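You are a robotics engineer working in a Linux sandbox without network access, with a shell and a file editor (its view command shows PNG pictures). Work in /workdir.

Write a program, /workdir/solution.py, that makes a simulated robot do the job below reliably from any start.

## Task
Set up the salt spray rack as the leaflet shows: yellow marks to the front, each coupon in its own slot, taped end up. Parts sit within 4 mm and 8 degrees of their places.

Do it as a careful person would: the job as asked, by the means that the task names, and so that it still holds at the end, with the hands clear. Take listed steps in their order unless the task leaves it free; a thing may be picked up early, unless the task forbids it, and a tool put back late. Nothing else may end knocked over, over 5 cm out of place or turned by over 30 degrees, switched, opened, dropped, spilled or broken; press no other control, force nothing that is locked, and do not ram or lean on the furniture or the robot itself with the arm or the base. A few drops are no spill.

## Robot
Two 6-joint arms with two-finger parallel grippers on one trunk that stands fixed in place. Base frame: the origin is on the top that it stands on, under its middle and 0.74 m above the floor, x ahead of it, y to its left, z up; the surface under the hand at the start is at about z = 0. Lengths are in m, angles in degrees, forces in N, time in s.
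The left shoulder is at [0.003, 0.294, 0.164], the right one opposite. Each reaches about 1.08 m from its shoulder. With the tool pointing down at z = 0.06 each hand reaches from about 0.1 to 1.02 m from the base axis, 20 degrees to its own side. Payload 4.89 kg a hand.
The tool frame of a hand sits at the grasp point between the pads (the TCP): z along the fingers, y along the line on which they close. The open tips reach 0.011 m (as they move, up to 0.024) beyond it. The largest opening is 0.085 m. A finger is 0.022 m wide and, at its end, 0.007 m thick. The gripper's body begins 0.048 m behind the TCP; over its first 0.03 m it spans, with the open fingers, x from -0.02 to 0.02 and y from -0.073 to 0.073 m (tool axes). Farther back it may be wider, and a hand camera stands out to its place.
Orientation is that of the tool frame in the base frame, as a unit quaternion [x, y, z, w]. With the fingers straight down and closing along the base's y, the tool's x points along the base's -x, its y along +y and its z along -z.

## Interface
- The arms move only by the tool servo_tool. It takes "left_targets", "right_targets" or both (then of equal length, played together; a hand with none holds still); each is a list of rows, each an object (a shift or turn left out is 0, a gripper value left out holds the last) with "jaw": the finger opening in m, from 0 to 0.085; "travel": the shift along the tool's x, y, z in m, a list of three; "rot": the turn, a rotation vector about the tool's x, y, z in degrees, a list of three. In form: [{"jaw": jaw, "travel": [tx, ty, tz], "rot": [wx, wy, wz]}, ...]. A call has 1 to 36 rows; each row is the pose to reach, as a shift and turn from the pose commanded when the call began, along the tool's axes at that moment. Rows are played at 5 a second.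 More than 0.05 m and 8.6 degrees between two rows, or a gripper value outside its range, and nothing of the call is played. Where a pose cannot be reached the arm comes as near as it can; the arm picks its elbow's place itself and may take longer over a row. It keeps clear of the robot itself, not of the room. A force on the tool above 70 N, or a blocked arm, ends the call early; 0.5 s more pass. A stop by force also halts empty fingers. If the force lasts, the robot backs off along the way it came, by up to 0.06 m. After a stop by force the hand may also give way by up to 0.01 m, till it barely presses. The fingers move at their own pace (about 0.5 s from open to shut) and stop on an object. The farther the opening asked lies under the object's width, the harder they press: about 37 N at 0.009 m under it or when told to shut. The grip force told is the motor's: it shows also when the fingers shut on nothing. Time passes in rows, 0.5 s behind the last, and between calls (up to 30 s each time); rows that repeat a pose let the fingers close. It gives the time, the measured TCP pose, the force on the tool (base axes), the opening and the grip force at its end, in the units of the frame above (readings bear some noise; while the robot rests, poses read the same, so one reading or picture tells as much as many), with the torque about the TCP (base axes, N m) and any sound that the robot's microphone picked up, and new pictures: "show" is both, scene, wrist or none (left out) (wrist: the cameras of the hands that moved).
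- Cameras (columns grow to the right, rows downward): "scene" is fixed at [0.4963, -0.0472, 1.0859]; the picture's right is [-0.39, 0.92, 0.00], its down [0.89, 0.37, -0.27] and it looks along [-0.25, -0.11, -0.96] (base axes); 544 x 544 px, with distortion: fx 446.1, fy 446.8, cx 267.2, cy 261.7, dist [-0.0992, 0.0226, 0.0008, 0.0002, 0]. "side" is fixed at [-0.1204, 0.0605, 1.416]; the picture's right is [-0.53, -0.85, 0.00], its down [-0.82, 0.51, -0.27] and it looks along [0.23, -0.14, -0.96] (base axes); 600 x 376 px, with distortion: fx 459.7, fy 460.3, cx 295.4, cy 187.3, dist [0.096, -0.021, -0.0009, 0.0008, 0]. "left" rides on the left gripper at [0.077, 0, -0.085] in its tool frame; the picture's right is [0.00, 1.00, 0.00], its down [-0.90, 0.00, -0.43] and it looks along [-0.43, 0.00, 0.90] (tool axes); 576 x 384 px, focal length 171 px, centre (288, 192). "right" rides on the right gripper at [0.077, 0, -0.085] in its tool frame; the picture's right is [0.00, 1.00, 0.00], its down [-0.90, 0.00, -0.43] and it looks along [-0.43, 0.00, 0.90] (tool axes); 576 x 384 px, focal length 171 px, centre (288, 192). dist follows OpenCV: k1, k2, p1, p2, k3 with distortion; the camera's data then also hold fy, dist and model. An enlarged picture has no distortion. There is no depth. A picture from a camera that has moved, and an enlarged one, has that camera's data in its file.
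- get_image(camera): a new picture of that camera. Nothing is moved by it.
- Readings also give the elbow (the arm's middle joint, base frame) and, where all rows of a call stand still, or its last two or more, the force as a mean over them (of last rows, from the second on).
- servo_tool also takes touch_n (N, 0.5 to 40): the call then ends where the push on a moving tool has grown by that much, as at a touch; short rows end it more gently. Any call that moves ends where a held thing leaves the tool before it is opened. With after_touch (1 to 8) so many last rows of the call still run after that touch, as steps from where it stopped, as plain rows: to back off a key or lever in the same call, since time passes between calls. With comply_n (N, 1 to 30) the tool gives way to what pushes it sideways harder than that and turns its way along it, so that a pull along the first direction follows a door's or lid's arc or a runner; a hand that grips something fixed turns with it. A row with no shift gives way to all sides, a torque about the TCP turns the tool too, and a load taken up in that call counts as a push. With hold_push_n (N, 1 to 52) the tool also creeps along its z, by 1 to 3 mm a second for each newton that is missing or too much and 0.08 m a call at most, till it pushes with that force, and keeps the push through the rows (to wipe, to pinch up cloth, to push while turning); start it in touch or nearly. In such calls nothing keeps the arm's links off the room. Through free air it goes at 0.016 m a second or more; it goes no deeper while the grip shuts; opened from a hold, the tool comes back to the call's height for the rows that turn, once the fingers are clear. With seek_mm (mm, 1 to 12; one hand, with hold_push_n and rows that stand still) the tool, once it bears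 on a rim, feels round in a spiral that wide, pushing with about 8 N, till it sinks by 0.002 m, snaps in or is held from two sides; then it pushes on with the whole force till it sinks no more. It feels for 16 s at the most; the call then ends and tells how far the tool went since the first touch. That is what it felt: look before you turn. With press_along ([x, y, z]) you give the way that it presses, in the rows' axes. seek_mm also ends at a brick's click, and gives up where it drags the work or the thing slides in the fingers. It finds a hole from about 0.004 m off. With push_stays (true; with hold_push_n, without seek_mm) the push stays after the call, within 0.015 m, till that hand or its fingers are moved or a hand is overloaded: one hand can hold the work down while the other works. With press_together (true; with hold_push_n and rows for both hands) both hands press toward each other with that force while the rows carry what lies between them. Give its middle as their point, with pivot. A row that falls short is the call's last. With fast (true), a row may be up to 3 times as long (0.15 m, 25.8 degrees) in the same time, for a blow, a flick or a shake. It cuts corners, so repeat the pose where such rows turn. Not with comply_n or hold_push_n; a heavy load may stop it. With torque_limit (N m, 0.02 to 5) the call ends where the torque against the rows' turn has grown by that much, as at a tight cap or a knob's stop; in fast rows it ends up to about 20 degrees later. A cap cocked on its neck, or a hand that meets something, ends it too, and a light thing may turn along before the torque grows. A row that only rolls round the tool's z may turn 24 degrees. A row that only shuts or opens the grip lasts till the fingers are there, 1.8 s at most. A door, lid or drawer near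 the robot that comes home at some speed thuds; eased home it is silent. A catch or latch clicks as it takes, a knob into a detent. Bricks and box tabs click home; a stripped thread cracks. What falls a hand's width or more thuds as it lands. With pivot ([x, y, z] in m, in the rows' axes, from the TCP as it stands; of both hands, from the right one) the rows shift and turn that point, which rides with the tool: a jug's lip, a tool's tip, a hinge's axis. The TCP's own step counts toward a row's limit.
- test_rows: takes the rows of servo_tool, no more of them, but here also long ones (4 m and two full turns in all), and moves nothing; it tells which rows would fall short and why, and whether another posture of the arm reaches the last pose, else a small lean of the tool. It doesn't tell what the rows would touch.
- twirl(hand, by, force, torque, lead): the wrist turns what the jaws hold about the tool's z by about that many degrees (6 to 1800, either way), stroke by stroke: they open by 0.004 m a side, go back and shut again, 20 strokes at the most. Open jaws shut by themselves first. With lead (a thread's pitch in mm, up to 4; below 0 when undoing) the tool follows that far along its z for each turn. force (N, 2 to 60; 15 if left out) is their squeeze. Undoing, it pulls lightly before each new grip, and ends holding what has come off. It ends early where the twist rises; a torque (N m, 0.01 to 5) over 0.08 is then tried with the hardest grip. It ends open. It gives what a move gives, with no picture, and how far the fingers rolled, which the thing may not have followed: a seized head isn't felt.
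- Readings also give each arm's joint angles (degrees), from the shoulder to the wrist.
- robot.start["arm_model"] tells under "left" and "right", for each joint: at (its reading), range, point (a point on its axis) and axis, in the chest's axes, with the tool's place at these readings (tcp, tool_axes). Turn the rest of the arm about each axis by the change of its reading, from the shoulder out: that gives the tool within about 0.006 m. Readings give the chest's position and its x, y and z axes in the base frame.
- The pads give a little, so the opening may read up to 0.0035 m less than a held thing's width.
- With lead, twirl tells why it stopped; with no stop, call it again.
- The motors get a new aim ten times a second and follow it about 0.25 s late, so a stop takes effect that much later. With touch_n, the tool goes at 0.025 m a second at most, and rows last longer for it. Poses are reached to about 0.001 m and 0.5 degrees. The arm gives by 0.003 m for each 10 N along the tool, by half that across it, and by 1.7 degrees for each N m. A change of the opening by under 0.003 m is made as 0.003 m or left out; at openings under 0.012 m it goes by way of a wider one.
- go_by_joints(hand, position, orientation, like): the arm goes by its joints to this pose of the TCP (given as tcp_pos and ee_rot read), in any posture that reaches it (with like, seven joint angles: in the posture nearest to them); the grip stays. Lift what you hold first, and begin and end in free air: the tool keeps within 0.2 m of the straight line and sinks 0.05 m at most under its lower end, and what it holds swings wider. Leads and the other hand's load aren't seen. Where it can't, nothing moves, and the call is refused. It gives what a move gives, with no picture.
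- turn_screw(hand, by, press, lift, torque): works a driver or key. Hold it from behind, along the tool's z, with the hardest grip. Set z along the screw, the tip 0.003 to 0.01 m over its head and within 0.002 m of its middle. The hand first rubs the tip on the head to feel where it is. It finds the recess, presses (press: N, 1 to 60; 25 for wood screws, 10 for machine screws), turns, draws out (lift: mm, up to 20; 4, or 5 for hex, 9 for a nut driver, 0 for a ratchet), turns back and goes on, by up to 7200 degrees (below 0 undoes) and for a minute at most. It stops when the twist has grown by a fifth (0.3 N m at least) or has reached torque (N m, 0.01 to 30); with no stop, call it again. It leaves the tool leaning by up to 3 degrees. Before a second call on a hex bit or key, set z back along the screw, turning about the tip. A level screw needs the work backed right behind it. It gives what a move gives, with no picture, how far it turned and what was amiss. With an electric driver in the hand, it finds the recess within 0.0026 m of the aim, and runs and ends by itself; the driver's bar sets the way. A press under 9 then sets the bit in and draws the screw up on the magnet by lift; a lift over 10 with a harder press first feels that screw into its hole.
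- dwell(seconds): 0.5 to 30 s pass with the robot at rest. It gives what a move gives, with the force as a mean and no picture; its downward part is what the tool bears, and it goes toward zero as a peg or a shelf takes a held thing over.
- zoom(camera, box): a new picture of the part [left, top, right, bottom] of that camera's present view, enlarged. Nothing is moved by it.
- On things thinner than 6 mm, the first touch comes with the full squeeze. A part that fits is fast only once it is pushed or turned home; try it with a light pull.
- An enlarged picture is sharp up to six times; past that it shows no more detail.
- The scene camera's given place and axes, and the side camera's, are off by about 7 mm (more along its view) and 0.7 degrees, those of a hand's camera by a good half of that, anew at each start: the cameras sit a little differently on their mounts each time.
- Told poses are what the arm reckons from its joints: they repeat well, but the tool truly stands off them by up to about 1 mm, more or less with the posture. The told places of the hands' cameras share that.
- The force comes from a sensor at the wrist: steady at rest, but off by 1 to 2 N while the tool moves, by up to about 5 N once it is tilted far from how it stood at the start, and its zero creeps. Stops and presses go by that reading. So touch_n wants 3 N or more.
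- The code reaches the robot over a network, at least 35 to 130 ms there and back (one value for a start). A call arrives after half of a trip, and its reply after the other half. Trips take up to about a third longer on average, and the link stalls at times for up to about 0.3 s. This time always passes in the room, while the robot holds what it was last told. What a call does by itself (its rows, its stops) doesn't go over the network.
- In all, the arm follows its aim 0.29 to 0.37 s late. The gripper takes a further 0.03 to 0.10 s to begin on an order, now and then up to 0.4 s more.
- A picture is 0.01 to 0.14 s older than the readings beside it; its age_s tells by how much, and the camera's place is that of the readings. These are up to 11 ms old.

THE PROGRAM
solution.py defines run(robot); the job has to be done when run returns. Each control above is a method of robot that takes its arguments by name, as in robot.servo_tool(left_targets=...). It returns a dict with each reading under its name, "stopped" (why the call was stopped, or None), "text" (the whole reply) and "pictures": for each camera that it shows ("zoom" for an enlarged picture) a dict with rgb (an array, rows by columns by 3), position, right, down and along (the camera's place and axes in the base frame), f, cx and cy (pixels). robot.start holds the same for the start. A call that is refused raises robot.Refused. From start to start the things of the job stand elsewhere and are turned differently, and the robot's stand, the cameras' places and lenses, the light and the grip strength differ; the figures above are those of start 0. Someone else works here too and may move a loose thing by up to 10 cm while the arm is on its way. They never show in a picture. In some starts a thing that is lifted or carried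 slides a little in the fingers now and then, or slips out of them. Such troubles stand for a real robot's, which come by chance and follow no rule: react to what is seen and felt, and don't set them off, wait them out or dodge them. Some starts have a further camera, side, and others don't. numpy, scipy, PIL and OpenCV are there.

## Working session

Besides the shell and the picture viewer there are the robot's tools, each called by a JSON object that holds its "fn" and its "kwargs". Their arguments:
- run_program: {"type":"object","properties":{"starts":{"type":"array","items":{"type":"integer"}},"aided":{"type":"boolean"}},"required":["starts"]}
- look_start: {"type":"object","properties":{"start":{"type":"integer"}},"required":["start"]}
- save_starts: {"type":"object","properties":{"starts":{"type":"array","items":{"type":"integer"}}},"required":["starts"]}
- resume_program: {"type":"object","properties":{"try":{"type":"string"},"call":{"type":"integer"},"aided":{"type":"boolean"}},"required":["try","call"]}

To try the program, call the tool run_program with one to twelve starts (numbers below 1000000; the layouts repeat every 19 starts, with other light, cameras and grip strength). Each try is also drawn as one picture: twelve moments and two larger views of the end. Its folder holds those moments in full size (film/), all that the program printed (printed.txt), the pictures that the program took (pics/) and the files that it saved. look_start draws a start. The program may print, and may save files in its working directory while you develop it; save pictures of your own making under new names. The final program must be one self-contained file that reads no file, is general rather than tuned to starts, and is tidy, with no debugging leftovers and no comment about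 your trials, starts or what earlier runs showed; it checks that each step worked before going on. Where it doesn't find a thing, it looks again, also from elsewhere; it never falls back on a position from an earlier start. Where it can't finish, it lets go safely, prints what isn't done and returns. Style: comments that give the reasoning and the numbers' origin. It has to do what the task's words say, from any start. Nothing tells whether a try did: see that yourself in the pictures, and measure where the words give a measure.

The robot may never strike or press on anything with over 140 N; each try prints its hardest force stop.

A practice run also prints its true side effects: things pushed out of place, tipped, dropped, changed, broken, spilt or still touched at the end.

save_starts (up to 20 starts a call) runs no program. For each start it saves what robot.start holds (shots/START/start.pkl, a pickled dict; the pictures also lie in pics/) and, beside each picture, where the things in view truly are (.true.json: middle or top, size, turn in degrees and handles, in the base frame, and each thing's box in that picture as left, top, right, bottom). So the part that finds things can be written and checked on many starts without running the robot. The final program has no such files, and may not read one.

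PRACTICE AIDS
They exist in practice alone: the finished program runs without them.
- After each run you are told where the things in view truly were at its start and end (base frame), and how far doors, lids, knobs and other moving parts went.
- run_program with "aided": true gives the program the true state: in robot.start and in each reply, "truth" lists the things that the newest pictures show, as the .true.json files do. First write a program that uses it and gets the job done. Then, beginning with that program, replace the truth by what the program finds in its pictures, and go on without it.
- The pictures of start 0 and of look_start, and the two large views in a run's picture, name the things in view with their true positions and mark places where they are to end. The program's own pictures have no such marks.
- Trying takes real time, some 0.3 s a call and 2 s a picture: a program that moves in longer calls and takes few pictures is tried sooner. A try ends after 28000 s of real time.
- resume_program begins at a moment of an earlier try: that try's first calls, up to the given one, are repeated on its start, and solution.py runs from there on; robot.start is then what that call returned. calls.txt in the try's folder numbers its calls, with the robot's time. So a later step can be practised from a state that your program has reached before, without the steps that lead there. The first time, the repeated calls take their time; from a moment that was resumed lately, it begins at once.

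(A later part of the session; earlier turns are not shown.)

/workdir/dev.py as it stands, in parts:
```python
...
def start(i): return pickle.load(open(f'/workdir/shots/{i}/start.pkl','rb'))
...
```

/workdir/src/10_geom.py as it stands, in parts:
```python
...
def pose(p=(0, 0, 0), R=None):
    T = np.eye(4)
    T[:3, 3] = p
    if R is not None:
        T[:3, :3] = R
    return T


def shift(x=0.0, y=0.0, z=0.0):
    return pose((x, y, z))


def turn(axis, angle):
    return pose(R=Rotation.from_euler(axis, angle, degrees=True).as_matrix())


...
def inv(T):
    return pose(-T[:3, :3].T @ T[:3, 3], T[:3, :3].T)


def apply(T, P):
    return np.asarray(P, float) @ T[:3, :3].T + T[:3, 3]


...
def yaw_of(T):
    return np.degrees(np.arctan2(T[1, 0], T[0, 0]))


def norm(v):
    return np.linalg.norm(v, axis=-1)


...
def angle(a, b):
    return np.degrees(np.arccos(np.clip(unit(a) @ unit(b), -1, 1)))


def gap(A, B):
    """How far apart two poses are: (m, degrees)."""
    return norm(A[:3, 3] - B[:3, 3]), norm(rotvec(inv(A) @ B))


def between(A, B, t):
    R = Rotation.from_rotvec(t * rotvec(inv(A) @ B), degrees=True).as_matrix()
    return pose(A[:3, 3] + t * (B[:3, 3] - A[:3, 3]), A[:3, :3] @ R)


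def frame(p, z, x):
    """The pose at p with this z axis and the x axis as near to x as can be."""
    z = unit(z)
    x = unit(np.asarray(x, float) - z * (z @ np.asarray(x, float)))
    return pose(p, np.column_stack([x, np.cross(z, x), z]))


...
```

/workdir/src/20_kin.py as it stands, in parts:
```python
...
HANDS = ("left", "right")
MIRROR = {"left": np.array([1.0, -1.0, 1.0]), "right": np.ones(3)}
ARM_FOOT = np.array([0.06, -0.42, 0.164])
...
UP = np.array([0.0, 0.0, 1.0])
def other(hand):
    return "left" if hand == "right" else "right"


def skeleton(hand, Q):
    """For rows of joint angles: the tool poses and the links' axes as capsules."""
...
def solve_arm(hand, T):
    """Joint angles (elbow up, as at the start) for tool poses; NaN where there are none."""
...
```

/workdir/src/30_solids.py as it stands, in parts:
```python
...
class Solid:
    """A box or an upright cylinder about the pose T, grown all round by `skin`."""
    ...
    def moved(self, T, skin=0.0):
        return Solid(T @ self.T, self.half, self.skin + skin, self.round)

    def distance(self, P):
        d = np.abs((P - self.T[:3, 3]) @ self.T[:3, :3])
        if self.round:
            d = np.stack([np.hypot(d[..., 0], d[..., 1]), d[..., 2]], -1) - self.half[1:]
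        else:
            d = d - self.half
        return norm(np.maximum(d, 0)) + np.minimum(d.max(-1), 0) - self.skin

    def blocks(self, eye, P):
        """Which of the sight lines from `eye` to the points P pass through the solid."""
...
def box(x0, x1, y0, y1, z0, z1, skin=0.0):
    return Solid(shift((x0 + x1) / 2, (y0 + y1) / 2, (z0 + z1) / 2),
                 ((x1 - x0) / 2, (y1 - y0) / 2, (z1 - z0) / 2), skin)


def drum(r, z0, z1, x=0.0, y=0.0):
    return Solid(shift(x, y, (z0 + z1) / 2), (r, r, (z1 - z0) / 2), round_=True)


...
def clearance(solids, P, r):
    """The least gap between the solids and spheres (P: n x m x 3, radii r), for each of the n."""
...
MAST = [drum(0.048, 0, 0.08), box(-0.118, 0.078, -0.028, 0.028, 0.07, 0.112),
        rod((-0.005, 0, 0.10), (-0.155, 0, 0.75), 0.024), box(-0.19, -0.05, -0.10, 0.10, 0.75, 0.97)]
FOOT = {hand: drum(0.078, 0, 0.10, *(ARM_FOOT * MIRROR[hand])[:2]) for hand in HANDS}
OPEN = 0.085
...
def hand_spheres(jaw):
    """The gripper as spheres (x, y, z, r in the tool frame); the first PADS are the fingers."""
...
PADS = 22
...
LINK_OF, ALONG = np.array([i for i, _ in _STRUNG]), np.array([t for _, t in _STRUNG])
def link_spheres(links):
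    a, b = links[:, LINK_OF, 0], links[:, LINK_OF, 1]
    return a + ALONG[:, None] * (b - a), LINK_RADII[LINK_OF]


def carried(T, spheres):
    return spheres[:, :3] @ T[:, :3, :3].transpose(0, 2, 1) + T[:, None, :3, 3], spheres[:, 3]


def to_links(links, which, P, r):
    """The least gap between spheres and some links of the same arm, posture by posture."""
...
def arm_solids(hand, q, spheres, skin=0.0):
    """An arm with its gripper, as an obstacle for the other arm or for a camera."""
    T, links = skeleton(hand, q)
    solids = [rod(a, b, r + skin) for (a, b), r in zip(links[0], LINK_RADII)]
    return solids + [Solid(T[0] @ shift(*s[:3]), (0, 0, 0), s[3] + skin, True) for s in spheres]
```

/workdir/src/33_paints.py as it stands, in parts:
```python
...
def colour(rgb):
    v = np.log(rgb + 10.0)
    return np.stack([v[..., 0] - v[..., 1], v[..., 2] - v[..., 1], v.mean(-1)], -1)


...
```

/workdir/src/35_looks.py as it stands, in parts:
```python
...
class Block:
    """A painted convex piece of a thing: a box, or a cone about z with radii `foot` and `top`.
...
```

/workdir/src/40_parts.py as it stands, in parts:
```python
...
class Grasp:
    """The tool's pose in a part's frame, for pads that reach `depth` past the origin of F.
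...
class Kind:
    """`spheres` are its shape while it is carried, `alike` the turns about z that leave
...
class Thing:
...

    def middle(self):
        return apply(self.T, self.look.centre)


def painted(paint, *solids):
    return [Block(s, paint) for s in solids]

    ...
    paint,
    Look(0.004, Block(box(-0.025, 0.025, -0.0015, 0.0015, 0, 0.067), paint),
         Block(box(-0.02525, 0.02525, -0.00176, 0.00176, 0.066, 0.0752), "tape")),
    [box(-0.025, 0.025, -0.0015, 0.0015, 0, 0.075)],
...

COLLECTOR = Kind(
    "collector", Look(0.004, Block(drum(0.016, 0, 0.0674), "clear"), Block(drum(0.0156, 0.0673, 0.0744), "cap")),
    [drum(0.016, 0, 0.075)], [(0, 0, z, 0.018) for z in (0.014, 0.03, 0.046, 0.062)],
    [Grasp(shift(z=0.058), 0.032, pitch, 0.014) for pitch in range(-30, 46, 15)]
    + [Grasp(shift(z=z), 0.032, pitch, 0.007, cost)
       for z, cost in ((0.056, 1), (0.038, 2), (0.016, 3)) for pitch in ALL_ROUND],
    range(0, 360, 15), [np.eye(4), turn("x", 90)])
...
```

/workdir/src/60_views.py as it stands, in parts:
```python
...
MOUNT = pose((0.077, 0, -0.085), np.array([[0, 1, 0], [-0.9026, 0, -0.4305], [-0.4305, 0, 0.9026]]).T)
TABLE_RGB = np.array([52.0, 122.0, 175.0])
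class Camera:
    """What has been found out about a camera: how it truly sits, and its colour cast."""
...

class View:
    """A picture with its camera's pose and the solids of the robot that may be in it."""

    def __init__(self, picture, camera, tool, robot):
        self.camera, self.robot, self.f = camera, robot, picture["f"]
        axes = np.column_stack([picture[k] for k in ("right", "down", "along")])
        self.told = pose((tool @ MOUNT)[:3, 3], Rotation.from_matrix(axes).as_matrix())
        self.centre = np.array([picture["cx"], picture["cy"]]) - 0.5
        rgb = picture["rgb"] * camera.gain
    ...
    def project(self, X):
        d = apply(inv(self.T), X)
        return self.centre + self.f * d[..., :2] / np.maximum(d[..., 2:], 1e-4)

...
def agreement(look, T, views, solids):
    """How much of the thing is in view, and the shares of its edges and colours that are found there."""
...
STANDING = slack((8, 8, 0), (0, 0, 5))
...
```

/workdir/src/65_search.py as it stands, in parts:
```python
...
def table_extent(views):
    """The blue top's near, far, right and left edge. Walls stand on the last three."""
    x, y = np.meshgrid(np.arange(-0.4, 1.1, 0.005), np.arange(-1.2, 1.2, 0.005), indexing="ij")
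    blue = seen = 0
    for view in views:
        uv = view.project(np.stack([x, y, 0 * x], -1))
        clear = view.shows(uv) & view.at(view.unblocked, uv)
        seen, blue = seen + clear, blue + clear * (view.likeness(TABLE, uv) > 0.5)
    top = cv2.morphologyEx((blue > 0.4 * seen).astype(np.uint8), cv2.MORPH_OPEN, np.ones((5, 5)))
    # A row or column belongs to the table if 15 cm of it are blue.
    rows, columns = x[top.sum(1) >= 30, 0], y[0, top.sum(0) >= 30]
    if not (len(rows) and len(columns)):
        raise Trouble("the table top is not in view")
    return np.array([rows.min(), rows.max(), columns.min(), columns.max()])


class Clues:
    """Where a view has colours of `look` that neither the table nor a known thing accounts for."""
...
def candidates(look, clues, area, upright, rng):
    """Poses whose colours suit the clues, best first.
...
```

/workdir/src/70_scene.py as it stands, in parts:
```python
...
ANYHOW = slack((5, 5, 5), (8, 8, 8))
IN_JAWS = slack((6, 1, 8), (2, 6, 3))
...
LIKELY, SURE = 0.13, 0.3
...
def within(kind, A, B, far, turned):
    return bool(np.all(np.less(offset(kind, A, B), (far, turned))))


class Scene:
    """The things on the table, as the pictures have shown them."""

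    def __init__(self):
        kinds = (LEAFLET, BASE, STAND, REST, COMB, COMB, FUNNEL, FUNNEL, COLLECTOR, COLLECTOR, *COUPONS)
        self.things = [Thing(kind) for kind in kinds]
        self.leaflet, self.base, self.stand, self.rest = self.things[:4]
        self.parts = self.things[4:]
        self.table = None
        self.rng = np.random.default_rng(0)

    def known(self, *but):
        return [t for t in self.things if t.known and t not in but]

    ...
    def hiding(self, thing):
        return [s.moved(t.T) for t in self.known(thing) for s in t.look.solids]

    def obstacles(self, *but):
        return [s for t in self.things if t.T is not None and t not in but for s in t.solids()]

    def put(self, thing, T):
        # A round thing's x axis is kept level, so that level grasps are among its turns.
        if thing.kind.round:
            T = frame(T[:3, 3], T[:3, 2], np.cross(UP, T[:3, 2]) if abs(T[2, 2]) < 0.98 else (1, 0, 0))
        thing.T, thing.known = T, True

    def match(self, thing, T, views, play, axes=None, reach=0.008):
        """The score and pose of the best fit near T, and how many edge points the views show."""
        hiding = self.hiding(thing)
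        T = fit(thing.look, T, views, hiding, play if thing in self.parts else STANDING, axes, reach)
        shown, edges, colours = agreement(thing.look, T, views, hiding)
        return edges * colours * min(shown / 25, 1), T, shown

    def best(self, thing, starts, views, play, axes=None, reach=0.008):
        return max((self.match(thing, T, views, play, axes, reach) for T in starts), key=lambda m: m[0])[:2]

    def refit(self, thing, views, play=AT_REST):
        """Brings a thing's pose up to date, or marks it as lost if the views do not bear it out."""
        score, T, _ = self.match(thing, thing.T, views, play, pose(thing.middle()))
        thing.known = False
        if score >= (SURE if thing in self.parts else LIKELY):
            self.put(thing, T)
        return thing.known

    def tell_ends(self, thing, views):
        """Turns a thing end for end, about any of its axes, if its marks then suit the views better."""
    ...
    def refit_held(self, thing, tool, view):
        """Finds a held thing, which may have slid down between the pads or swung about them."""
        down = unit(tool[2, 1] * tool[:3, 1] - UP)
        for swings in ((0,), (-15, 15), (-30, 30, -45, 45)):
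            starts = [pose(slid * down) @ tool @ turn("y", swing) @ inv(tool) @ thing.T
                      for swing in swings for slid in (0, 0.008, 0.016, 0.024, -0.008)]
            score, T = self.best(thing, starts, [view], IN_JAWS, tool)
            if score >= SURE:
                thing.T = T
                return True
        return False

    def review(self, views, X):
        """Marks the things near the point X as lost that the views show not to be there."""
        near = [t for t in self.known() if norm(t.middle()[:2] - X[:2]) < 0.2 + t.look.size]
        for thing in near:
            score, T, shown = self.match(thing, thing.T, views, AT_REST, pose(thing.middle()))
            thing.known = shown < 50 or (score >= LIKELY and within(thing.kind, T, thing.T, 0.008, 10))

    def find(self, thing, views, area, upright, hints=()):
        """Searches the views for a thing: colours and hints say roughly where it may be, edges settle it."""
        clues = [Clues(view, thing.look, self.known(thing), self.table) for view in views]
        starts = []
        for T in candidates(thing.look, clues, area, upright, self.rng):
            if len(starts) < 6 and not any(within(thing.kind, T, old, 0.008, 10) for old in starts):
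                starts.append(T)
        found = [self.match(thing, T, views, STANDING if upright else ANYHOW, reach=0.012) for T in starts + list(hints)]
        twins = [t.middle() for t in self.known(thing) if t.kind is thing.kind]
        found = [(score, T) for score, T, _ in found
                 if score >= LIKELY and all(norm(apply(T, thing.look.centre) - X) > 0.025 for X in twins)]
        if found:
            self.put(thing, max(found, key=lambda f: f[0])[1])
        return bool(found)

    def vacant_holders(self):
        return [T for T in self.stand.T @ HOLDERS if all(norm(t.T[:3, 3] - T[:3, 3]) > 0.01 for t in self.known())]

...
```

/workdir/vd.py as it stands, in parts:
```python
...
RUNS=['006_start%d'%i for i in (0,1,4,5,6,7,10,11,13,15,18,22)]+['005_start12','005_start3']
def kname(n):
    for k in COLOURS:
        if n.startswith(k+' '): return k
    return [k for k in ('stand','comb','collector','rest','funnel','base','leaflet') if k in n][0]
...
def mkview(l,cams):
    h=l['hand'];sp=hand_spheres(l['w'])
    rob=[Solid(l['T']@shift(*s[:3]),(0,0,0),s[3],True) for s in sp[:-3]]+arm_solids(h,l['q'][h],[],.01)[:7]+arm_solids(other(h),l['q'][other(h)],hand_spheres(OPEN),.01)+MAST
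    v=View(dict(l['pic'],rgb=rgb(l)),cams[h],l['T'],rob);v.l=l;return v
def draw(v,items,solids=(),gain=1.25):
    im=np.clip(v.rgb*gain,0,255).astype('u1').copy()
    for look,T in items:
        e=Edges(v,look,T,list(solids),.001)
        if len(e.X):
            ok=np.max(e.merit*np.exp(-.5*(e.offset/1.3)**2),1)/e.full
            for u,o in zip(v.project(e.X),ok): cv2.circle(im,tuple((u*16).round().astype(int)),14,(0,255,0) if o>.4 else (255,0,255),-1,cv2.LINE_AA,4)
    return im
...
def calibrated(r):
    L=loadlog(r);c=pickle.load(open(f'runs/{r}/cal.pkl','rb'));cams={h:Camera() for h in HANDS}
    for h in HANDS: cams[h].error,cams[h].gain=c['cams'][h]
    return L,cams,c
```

```bash
cd /workdir && python3 - <<'EOF'
s=open('src/40_parts.py').read()
s=s.replace("Block(box(-0.025, 0.025, -0.0015, 0.0015, 0, 0.067), paint)","Block(box(-0.02485, 0.02485, -0.0015, 0.0015, 0, 0.067), paint)")
s=s.replace("box(-0.02525, 0.02525, -0.00176","box(-0.0251, 0.0251, -0.00176")
s=s.replace('''    [Grasp(shift(z=0.058), 0.032, pitch, 0.014) for pitch in range(-30, 46, 15)]
    + [Grasp(shift(z=z), 0.032, pitch, 0.007, cost)
''','''    [Grasp(shift(z=0.058), 0.032, pitch, 0.014, 20 < pitch < 55) for pitch in range(-45, 46, 15)]
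    + [Grasp(shift(z=z), 0.032, pitch, 0.007, cost + (20 < pitch < 55))
''')
s=s.replace('''COLLECTOR = Kind(
''','''# Leaning 20 to 55 degrees, the hand's camera would see a collector end on, which tells little.
COLLECTOR = Kind(
''')
open('src/40_parts.py','w').write(s)
s=open('src/70_scene.py').read()
a=s.index("        for swings in ((0,)");b=s.index("    def review")
s=s[:a]+'''        found = [(0, thing.T)]
        for swing in (0, -15, 15, -30, 30, -45, 45):
            if max(score for score, _ in found) < 0.45:
                swung = tool @ turn("y", swing) @ inv(tool) @ thing.T
                starts = [pose(slid * down) @ swung for slid in (0, 0.008, 0.016, 0.024, -0.008)]
                score, T = self.best(thing, starts, [view], IN_JAWS, tool)
                found.append((score * (1 - abs(swing) / 120), T))  # the wider the swing, the less likely
        score, T = max(found, key=lambda f: f[0])
        return T if score >= (LIKELY + SURE) / 2 else None

'''+s[b:]
s=s.replace('"""Finds a held thing, which may have slid down between the pads or swung about them."""','"""The pose of a held thing, which may have slid down between the pads or swung; None if not seen."""')
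open('src/70_scene.py','w').write(s)
EOF
cat > t14.py <<'EOF'
# lost-part search on the logged views after drops
from vd import *
def job(r):
    L,cams,c=calibrated(r);out=[];see=dict(zip(c['idx'],c['see']))
    F=[i for i,l in enumerate(L) if l['tag'].startswith('fallen')]
    if not F: return out
    name=L[F[0]]['tag'].split(':')[1];V=[mkview(L[i],cams) for i in F if L[i]['tag'].endswith(name)][:3]
    S=Scene();S.table=table_extent([mkview(l,cams) for l in L if l['tag'].startswith('survey')])
    ts=[t for t in V[0].l['truth'] if kname(t['name'])==name];t=min(ts,key=lambda t:norm(V[0].project(np.array(t['centre']))-V[0].centre))
    prev=max(i for i in see if i<F[0])
    for n,T in see[prev]:
        th=[x for x in S.things if x.name==n and not x.known][0]
        if n==name and name in COLOURS: continue
        S.put(th,T)
    th=[x for x in S.things if x.name==name and not x.known]
    if not th: return [(r,'both known')]
    th=th[0];X=np.array(t['centre'])+[.04,-.05,0];t0=time.time()
    ok=S.find(th,V,(X[0]-.2,X[0]+.2,X[1]-.2,X[1]+.2),False)
    if not ok: return [(r,name,'none',len(V))]
    S.refit(th,V,ANYHOW);S.tell_ends(th,V)
    cv2.imwrite(f'v/f_{r}.png',np.hstack([draw(v,[(th.look,th.T)],S.hiding(th)) for v in V])[...,::-1])
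    return [(r,name,len(V),np.round(agreement(th.look,th.T,V,S.hiding(th)),2),((th.middle()-t['centre'])*1e3).round(1),round(angle(th.T[:3,2],UP)),t['tilt'],round(yaw_of(th.T)),t['yaw'],round(time.time()-t0,1))]
from multiprocessing import Pool
cv2.setNumThreads(1)
with Pool(2) as p:
    for x in sum(p.map(job,RUNS,1),[]): print(*x)
EOF
export OMP_NUM_THREADS=1; python3 t14.py
```

```text
006_start6 comb 3 [29.    0.35  0.77] [222.5 136.9  31.9] 49 0 87 -163.0 0.7
006_start7 comb 3 [19.    0.78  0.99] [ 175.8 -136.4    7.9] 44 0 172 -179.0 0.8
006_start10 nickel 3 [267.8    0.58   0.81] [-1.  -0.4 -0.1] 88 88 -152 28.0 1.2
006_start13 both known
006_start15 both known
006_start22 both known
```

```bash
cd /workdir && cat > src/50_arms.py <<'EOF'


# ------------------------------------------------------------------ moving the arms
class Trouble(Exception):
    """A step did not go as planned; the caller looks again and tries anew."""


class Arms:
    """The robot's latest readings, and poses turned into rows of servo_tool."""

    def __init__(self, robot):
        self.robot, self.state = robot, dict(robot.start)

    def call(self, name, **arguments):
        try:
            reply = getattr(self.robot, name)(**arguments)
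        except self.robot.Refused as refusal:
            raise Trouble(f"a call was refused ({refusal})") from None
        self.state.update(reply)
        return reply

    def tool(self, hand):
        R = Rotation.from_quat(self.state[hand + "_ee_rot"]).as_matrix()
        return pose(self.state[hand + "_tcp_pos"], R)

    def joints(self, hand):
        return np.delete(np.array(self.state[hand + "_joint angles"], float), 2)

    def jaw(self, hand):
        return float(np.clip(self.state[hand + "_gripper_width"], 0, OPEN))

    def follow(self, hand, poses, step, rest=0, touch=None):
        """Plays a path of closely spaced poses; tells whether it ended early at a touch of so many N.

        Rows are picked from it as far apart as `step` (m) and the turn that goes
        with it (8 degrees for 45 mm) allow; `rest` rows let the arm come to rest."""
        poses = np.asarray(poses)
        while len(poses):
            D = inv(self.tool(hand)) @ poses
            moves = np.hstack([D[:, :3, 3], Rotation.from_matrix(D[:, :3, :3]).as_rotvec(degrees=True)])
            picked, last = [], np.zeros(6)
            for i, move in enumerate(moves):
                ahead = moves[min(i + 1, len(moves) - 1)] - last
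                if i == len(moves) - 1 or max(norm(ahead[:3]), norm(ahead[3:]) * 0.045 / 8) > step:
                    picked.append(i)
                    last = move
                    if len(picked) == 36 - rest or norm(move[3:]) > 150:
                        break
            aim, poses = poses[picked[-1]], poses[picked[-1] + 1:]
            picked += picked[-1:] * (0 if len(poses) else rest)
            rows = [{"travel": moves[i, :3].tolist(), "rot": moves[i, 3:].tolist()} for i in picked]
            options = {"touch_n": touch} if touch else {}
            stopped = self.call("servo_tool", **{hand + "_targets": rows}, **options)["stopped"]
            if stopped and "as was asked" in stopped:
                return True
            if stopped or gap(self.tool(hand), aim)[0] > 0.012:
                raise Trouble(stopped or f"the {hand} arm fell short")
        return False

    def line(self, hand, T, step=0.03, rest=0, touch=None):
        now = self.tool(hand)
        far, turned = gap(now, T)
        n = int(4 * max(far, turned * 0.045 / 8) / step) + 1
        return self.follow(hand, [between(now, T, (i + 1) / n) for i in range(n)], step, rest, touch)

    def settle(self, hand, T):
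        """Goes straight to T and takes out what the move left over."""
        for _ in range(3):
            far, turned = gap(self.tool(hand), T)
            if far > 0.0004 or turned > 0.2:
                self.line(hand, T, 0.012, rest=2)

    def set_jaw(self, hand, jaw):
        self.call("servo_tool", **{hand + "_targets": [{"jaw": float(np.clip(jaw, 0, OPEN))}] * 2})
EOF
cat > src/55_plan.py <<'EOF'


# ------------------------------------------------------------------ room to move
# Gaps that the robot's own guard keeps, over and above the model of its body:
# to the same arm, to the other arm and to the mast.
GUARD_SELF, GUARD_OTHER, GUARD_MAST = 0.025, 0.033, 0.008
# The room wanted on the way: of hand and of arm to things, and of both beyond the guard.
MARGINS = (0.02, 0.012, 0.004)
# How far the farthest part of the arm moves for a degree of each joint, in m.
SWEEP = np.radians([0.8, 0.8, 0.6, 0.3, 0.27, 0.12])


def stretch(postures, step=0.012):
    """Closely spaced postures on the straight joint moves through those given."""
    legs = [np.linspace(a, b, int(norm((b - a) * SWEEP) / step) + 2)[1:] for a, b in zip(postures, postures[1:])]
    return np.vstack([postures[0], *legs])


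class Space:
    """Where one arm may be, with a given jaw opening and load.

    Walls stand on the `table`'s far and side edges; `load` are spheres in the tool frame;
    `neighbour` is the posture of the other arm, or None if that is still to be chosen."""

    def __init__(self, hand, jaw, solids, table, neighbour=None, load=None):
        self.hand, self.solids, self.table, self.load = hand, solids, table, load
        self.spheres = hand_spheres(jaw)
        idle = other(hand)
        foot = ARM_FOOT * MIRROR[idle]
        body = [FOOT[idle], drum(0.07, 0.06, 0.23, *foot[:2])]
        if neighbour is not None:
            T = skeleton(idle, neighbour)[0][0]
            body += arm_solids(idle, neighbour, [])
            body += [box(-0.02, 0.02, -0.08, 0.08, -0.1, 0.024).moved(T),
                     box(-0.06, 0.105, -0.035, 0.035, -0.15, -0.074).moved(T)]
        self.body = ([s.moved(np.eye(4), GUARD_OTHER) for s in body]
                     + [s.moved(np.eye(4), GUARD_MAST) for s in MAST])

    def to_things(self, P, r):
        _, far, right, left = self.table
        booth = np.min([P[..., 2], far - P[..., 0], left - P[..., 1], P[..., 1] - right], 0) - r
        return np.minimum(clearance(self.solids, P, r), booth.min(1))

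    def gaps(self, Q):
        """For each posture the three kinds of room in MARGINS, and the height of forearm and hand."""
        T, links = skeleton(self.hand, Q)
        H, hand_r = carried(T, self.spheres)
        L, link_r = link_spheres(links)
        wrist = LINK_OF >= 5
        body = np.min([clearance(self.body, H, hand_r), clearance(self.body, L, link_r),
                       to_links(links, (0, 1, 2, 4), H, hand_r) - GUARD_SELF,
                       to_links(links, (0, 1, 2), L[:, wrist], link_r[wrist]) - GUARD_SELF], 0)
        height = np.minimum((H[..., 2] - hand_r).min(1), (L[..., 2] - link_r)[:, LINK_OF >= 4].min(1))
        # The model is the rougher the farther from the pads: 2 mm more for the hand, 6 for the arm.
        hand = self.to_things(H, hand_r + 0.002 * (np.arange(len(hand_r)) >= PADS))
        if self.load is not None:
            C, load_r = carried(T, self.load)
            hand = np.minimum(hand, self.to_things(C, load_r))
            body = np.min([body, clearance(self.body, C, load_r) + GUARD_MAST,
                           to_links(links, (0, 1, 2, 4), C, load_r) - 0.01], 0)
        return np.stack([hand, self.to_things(L, link_r + 0.006), body, height], 1)

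    def roomy(self, Q, floor):
        """Which of the postures (NaN for none) have the full margins and lie above `floor`."""
        ok = ~np.isnan(Q[:, 0])
        if ok.any():
            ok[ok] = np.all(self.gaps(Q[ok]) >= (*MARGINS, floor), 1)
        return ok

    def room(self, paths):
        """The least room along each of some short paths of tool poses (n x m x 4 x 4)."""
        paths = np.asarray(paths)
        Q = solve_arm(self.hand, paths).reshape(len(paths), -1, 6)
        with np.errstate(invalid="ignore"):
            ok = np.all(np.abs(np.diff(Q, axis=1, prepend=Q[:, :1])) < 60, (1, 2))
        least = np.full(len(paths), -1.0)
        if ok.any():
            least[ok] = (self.gaps(Q[ok].reshape(-1, 6))[:, :3] + (0, 0, 0.004)).reshape(ok.sum(), -1).min(1)
        return least

    def free(self, Q, ends, floor, slope=0.25):
        """Whether the postures have their margins, or less only near one of the `ends` that has less itself."""
        away = norm((Q[:, None] - ends) * SWEEP)[..., None]
        wanted = np.minimum((self.gaps(ends) - 0.002 + slope * away).min(1), (*MARGINS, floor))
        return np.all(self.gaps(Q) >= wanted)

    def rise(self, q, floor):
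        """Postures in which the hand stands ever higher over where it is, as far as it can rise."""
        postures, T = [q], skeleton(self.hand, q)[0][0]
        for higher in solve_arm(self.hand, [shift(z=z) @ T for z in (0.02, 0.04, 0.07, 0.11, 0.16, 0.22, 0.3)]):
            if not np.all(np.abs(higher - postures[-1]) < 60):
                break
            if not self.free(stretch([postures[-1], higher]), postures[-1][None], floor, 0):
                break
            postures.append(higher)
        return postures

    def route(self, start, goal, floor):
        """Legs (lists of postures) from start to goal: up as little as will do, across, down. Or None."""
        up, down = self.rise(start, floor), self.rise(goal, floor)
        for i, j in sorted(np.ndindex(len(up), len(down)), key=lambda ij: sum(ij) + max(ij)):
            across = np.array([up[i], down[j]])
            if self.free(stretch(across), across, floor):
                return [leg for leg in (up[:i + 1], across, down[j::-1]) if len(leg) > 1]
        up, down = up[:5], down[:5]
        across = self.search(np.array([up[-1], down[-1]]), floor)
        return across and [leg for leg in (up, *zip(across, across[1:]), down[::-1]) if len(leg) > 1]

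    def search(self, ends, floor):
        """Grows a tree of free moves from each end until the two meet (RRT-Connect)."""
        rng = np.random.default_rng(0)
        trees = [[[q]] for q in ends]

        def nearest(tree, q):
            return tree[np.argmin(norm((np.array([branch[-1] for branch in tree]) - q) * SWEEP))]

        def free(a, b):
            return self.free(stretch([a, b], 0.02), ends, floor, 0.1)

        for i in range(600):
            q = rng.uniform([-130, -50, 30, -40, 60, -165], [140, 60, 150, 40, 120, 165])
            q[3] += q[1] + q[2]  # the tool points roughly down
            grown, met = trees[i % 2], trees[1 - i % 2]
            branch = nearest(grown, q)
            q = branch[-1] + (q - branch[-1]) * min(1, rng.uniform(0.05, 0.4) / norm((q - branch[-1]) * SWEEP))
            if free(branch[-1], q):
                grown.append(branch + [q])
                if free(q, nearest(met, q)[-1]):
                    path = (grown[-1] + nearest(met, q)[::-1])[::-1 if i % 2 else 1]
                    short = [0]
                    while short[-1] < len(path) - 1:
                        k = short[-1]
                        short.append(next(j for j in range(len(path) - 1, k, -1) if j == k + 1 or free(path[k], path[j])))
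                    return [path[k] for k in short]
        return None
EOF
cat > src/75_body.py <<'EOF'


# ------------------------------------------------------------------ getting about and looking
# An empty hand travels 20 mm above whatever stands loose (79 mm at most), so that it does
# not matter if something has been moved there. Until the leaflet is found it stays above that.
OVER_LOOSE, OVER_LEAFLET = 0.1, 0.29
# A load is carried low and slowly (m a row), so that it does not get far if it slips out.
TRAVEL_STEP, CARRY_STEP = 0.045, 0.022
# Postures with the hand high up, in which an arm can wait; at HOME it is over its own side.
PARKS = np.array([(q1, q2, q3, q2 + q3, 90, 0) for q1 in range(-120, 151, 15)
                  for q2, q3 in ((0, 50), (-20, 70), (-40, 90), (-20, 95), (15, 40))], float)
HOME = np.array([0.0, -20, 70, 50, 90, 0])


class Grip:
    """What a hand holds; T is the tool's pose in the thing's frame, as in a Grasp."""

    def __init__(self, hand, thing, width, T):
        self.hand, self.thing, self.width, self.T = hand, thing, width, T


def patch(X, reach):
    """Points on a square of the table about X, at the height of things that lie on it."""
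    return np.array([(X[0] + a, X[1] + b, 0.03) for a in (-reach, 0, reach) for b in (-reach, 0, reach)])


class Body(Arms):
    """The robot in its scene: it looks at things and finds its way round them."""

    def __init__(self, robot):
        super().__init__(robot)
        self.scene, self.grip = Scene(), None
        self.cameras = {hand: Camera(robot.start["pictures"][hand]) for hand in HANDS}
        self.busy = HANDS[0]  # the hand that travelled last

    def call(self, name, **arguments):
        reply = super().call(name, **arguments)
        if self.grip:
            self.grip.thing.T = self.tool(self.grip.hand) @ inv(self.grip.T)
        return reply

    def holds(self, hand):
        return self.grip is not None and self.grip.hand == hand

    def floor(self, hand):
        return 0 if self.holds(hand) else OVER_LEAFLET if self.scene.leaflet.T is None else OVER_LOOSE

    def space(self, hand, alone=False):
        """The room that an arm has now; `alone` leaves the other arm out."""
        thing = load = None
        if self.holds(hand):
            thing = self.grip.thing
            load = np.column_stack([apply(inv(self.grip.T), thing.kind.spheres[:, :3]), thing.kind.spheres[:, 3]])
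        return Space(hand, self.jaw(hand), self.scene.obstacles(thing), self.scene.table,
                     None if alone else self.joints(other(hand)), load)

    def drive(self, hand, q):
        """Moves an arm into a posture; tells whether there was a way. It halts at each corner, not to cut it."""
        legs = self.space(hand).route(self.joints(hand), q, self.floor(hand))
        for leg in legs or []:
            self.follow(hand, skeleton(hand, stretch(leg, 0.004))[0], CARRY_STEP if self.holds(hand) else TRAVEL_STEP,
                        rest=2 * (leg is legs[-1]))
        return bool(legs)

    def make_room(self, hand, poses):
        """Parks the other arm high up, where it is out of this one's way through the poses."""
        idle = other(hand)
        Q = np.vstack([self.joints(hand), solve_arm(hand, poses)])
        Q = stretch(Q[~np.isnan(Q[:, 0])], 0.08)

        def room(q):
            return Space(hand, OPEN, [], self.scene.table, q).gaps(Q)[:, 2]

        wanted = np.minimum(room(None), 0.03) - 0.005
        now = self.joints(idle)
        if np.all(room(now) >= wanted) and self.tool(idle)[2, 3] > 0.33:
            return True
        parks = PARKS + [0, 0, 0, 0, 0, now[5]]
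        parks = parks[self.space(idle).roomy(parks, OVER_LEAFLET)]
        parks = sorted(parks, key=lambda q: (max(np.max(wanted - room(q)), 0), norm((q - now) * SWEEP)))
        return any(self.drive(idle, q) for q in parks[:3])

    def travel(self, hand, T, then=()):
        """Takes a hand to the pose T, with room for the poses that come `then`; tells whether it got there."""
        q = solve_arm(hand, T)[0]
        if np.isnan(q).any():
            return False
        self.busy = hand
        for turn_home in ((), (hand, other(hand), hand)):  # if the arms bar each other, both draw back first
            for arm in turn_home:
                self.drive(arm, HOME + [0, 0, 0, 0, 0, self.joints(arm)[5]])
            if self.make_room(hand, [T, *then]) and self.space(hand).gaps(q)[0, 2] > -0.003 and self.drive(hand, q):
                return True
        return False

    def look(self, hand, points=None, margin=0.015):
        """A view through the hand's camera, enlarged to the points if any are given."""
        camera, tool = self.cameras[hand], self.tool(hand)
        part = camera.part(None if points is None else apply(inv(tool @ MOUNT), points), margin)
        picture = self.call("zoom", camera=hand, box=part)["pictures"]["zoom"]
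        if tool[2, 3] > OVER_LEAFLET:
            camera.balance(picture)
        robot = (arm_solids(hand, self.joints(hand), [], 0.01)[:-1] + MAST
                 + arm_solids(other(hand), self.joints(other(hand)), hand_spheres(OPEN), 0.01)
                 + [Solid(tool @ shift(*s[:3]), (0, 0, 0), s[3], True) for s in hand_spheres(self.jaw(hand))[:-3]])
        return View(picture, camera, tool, robot)

    def around(self, points, distance, count, hands=HANDS, slopes=(45, 58, 72), subject=None, margin=0.015):
        """Up to `count` views of the points from `distance` away, from sides that are open and differ.

        The sides are drawn anew each time, so that a second look shows something new."""
        rng, X = self.scene.rng, (points.min(0) + points.max(0)) / 2
        a, e = (np.radians(v).ravel() for v in np.meshgrid(np.arange(0, 360, 30) + rng.uniform(0, 30), slopes))
        sights = np.column_stack([np.cos(a) * np.cos(e), np.sin(a) * np.cos(e), -np.sin(e)])
        near = [s for s in self.scene.hiding(subject) + MAST + list(FOOT.values()) if s.distance(X) < distance]
        hidden = np.array([np.any([s.blocks(X - distance * d, points) for s in near] + [[False] * len(points)], 0).mean()
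                           for d in sights])
        # The points are put 15 degrees above the picture's middle, clear of the fingers.
        tools = np.array([frame(X - distance * d, d, np.cross(d, UP)) @ turn("z", roll) @ turn("x", -15) @ inv(MOUNT)
                          for d in sights for roll in (0, 90, 180, 270)])
        sights, cost = np.repeat(sights, 4, 0), np.repeat(5 * hidden, 4) + 1 + tools[:, 2, 2]
        Q = {hand: solve_arm(hand, tools) for hand in hands}
        costs = {hand: np.where(self.space(hand, alone=True).roomy(Q[hand], self.floor(hand)), cost, np.inf) for hand in hands}
        views = []
        for _ in range(count + 2):
            total = {h: costs[h] + np.nan_to_num(norm((Q[h] - self.joints(h)) * SWEEP)) + (h != self.busy) for h in hands}
            hand = min(hands, key=lambda h: total[h].min())
            i = total[hand].argmin()
            if len(views) == count or np.isinf(total[hand][i]):
                break
            if self.jaw(hand) < 0.05:
                self.set_jaw(hand, 0.06)
            if self.travel(hand, tools[i]):
                views.append(self.look(hand, points, margin))
            for h in hands:
                costs[h] += 3 * np.exp(-(angle(sights, sights[i]) / (0.7 * (90 - np.mean(slopes)) + 12)) ** 2)
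        return views

    def sweep(self):
        """Views of the whole table from high up, each patch from two sides."""
        near, far, right, left = self.scene.table
        views = []
        for hand, side in (("left", 1), ("right", -1)):
            for x, y, count in ((0.3, 0, 1), (0.7, 0, 1), (0.7, 1, 2), (0.3, 1, 2)):
                X = near + x * (far - near), (right + left) / 2 + side * y * (left - right) / 3
                views += self.around(patch(X, 0.19), 0.5, count, [hand], (62, 72, 82))
        return views
EOF
python3 - <<'EOF'
s=open('/workdir/src/60_views.py').read()
a=s.index("    def __init__(self):\n        self.error, self.gain");b=s.index("class View:")
s=s[:a]+'''    def __init__(self, picture):
        self.f, self.centre = picture["f"], np.array([picture["cx"], picture["cy"]])
        self.size = np.array(picture["rgb"].shape[1::-1])
        self.error, self.gain, self.blues = np.eye(4), np.ones(3), []

    def part(self, points, margin):
        """The box to enlarge, 3.5 times at most, for points given in the camera's frame."""
        half = middle = self.size / 2
        if points is not None:
            depth = np.maximum(points[:, 2:], 0.03)
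            low, high = (np.clip(extreme(self.centre + self.f * (points[:, :2] + side * margin) / depth, 0), 0, self.size)
                         for extreme, side in ((np.min, -1), (np.max, 1)))
            half = half * np.clip(np.max((high - low) / self.size), 1 / 3.5, 1)
            middle = np.clip((low + high) / 2, half, self.size - half)
        return [int(round(v)) for v in (*(middle - half), *(middle + half))]

    def balance(self, picture):
        """Sets the gains so that the table, which fills much of a picture from high up, has its usual blue."""
        rgb = picture["rgb"][::4, ::4].reshape(-1, 3).astype(float)
        red, blue, bright = colour(rgb).T
        table = (red < -0.4) & (blue > 0.1) & (bright > 4)
        if table.sum() > 100:
            self.blues.append(np.median(rgb[table], 0))
            self.gain = TABLE_RGB / np.median(self.blues, 0)


'''+s[b:]
open('/workdir/src/60_views.py','w').write(s)
s=open('/workdir/src/65_search.py').read()
s=s.replace('''    if not (len(rows) and len(columns)):
        raise Trouble("the table top is not in view")
    return np.array([rows.min(), rows.max(), columns.min(), columns.max()])''','''    if not (len(rows) and len(columns)):
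        raise Trouble("the table top is not in view")
    # Whatever is hidden, it reaches at least round the arms' feet (y = +-0.5).
    return np.array([rows.min(), rows.max(), min(columns.min(), -0.52), max(columns.max(), 0.52)])''')
open('/workdir/src/65_search.py','w').write(s)
s=open('/workdir/src/70_scene.py').read()
a=s.index("    def find(self");b=s.index("    def vacant_holders")
s=s[:a]+'''    def find(self, thing, views, area, hints=(), tumbled=False):
        """Searches the views for a thing: colours and hints say roughly where it may be, edges settle it."""
        clues = [Clues(view, thing.look, self.known(thing), self.table) for view in views]
        found = [self.match(thing, T, views, ANYHOW) for T in hints]
        for upright in (True, False)[:1 + tumbled]:
            starts = []
            for T in candidates(thing.look, clues, area, upright, self.rng):
                if len(starts) < 6 and not any(within(thing.kind, T, old, 0.008, 10) for old in starts):
                    starts.append(T)
            found += [self.match(thing, T, views, STANDING if upright else ANYHOW, reach=0.012) for T in starts]
        twins = [t.middle() for t in self.known(thing) if t.kind is thing.kind]
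        found = [(score, T) for score, T, _ in found
                 if score >= LIKELY and all(norm(apply(T, thing.look.centre) - X) > 0.025 for X in twins)]
        if found:
            self.put(thing, max(found, key=lambda f: f[0])[1])
        return bool(found)

'''+s[b:]
open('/workdir/src/70_scene.py','w').write(s)
s=open('/workdir/src/40_parts.py').read()
s=s.replace('''    def middle(self):
        return apply(self.T, self.look.centre)
''','''    def middle(self):
        return apply(self.T, self.look.centre)

    def points(self):
        return apply(self.T, self.look.spot[:40])
''')
open('/workdir/src/40_parts.py','w').write(s)
EOF
```

```text
(no output)
```

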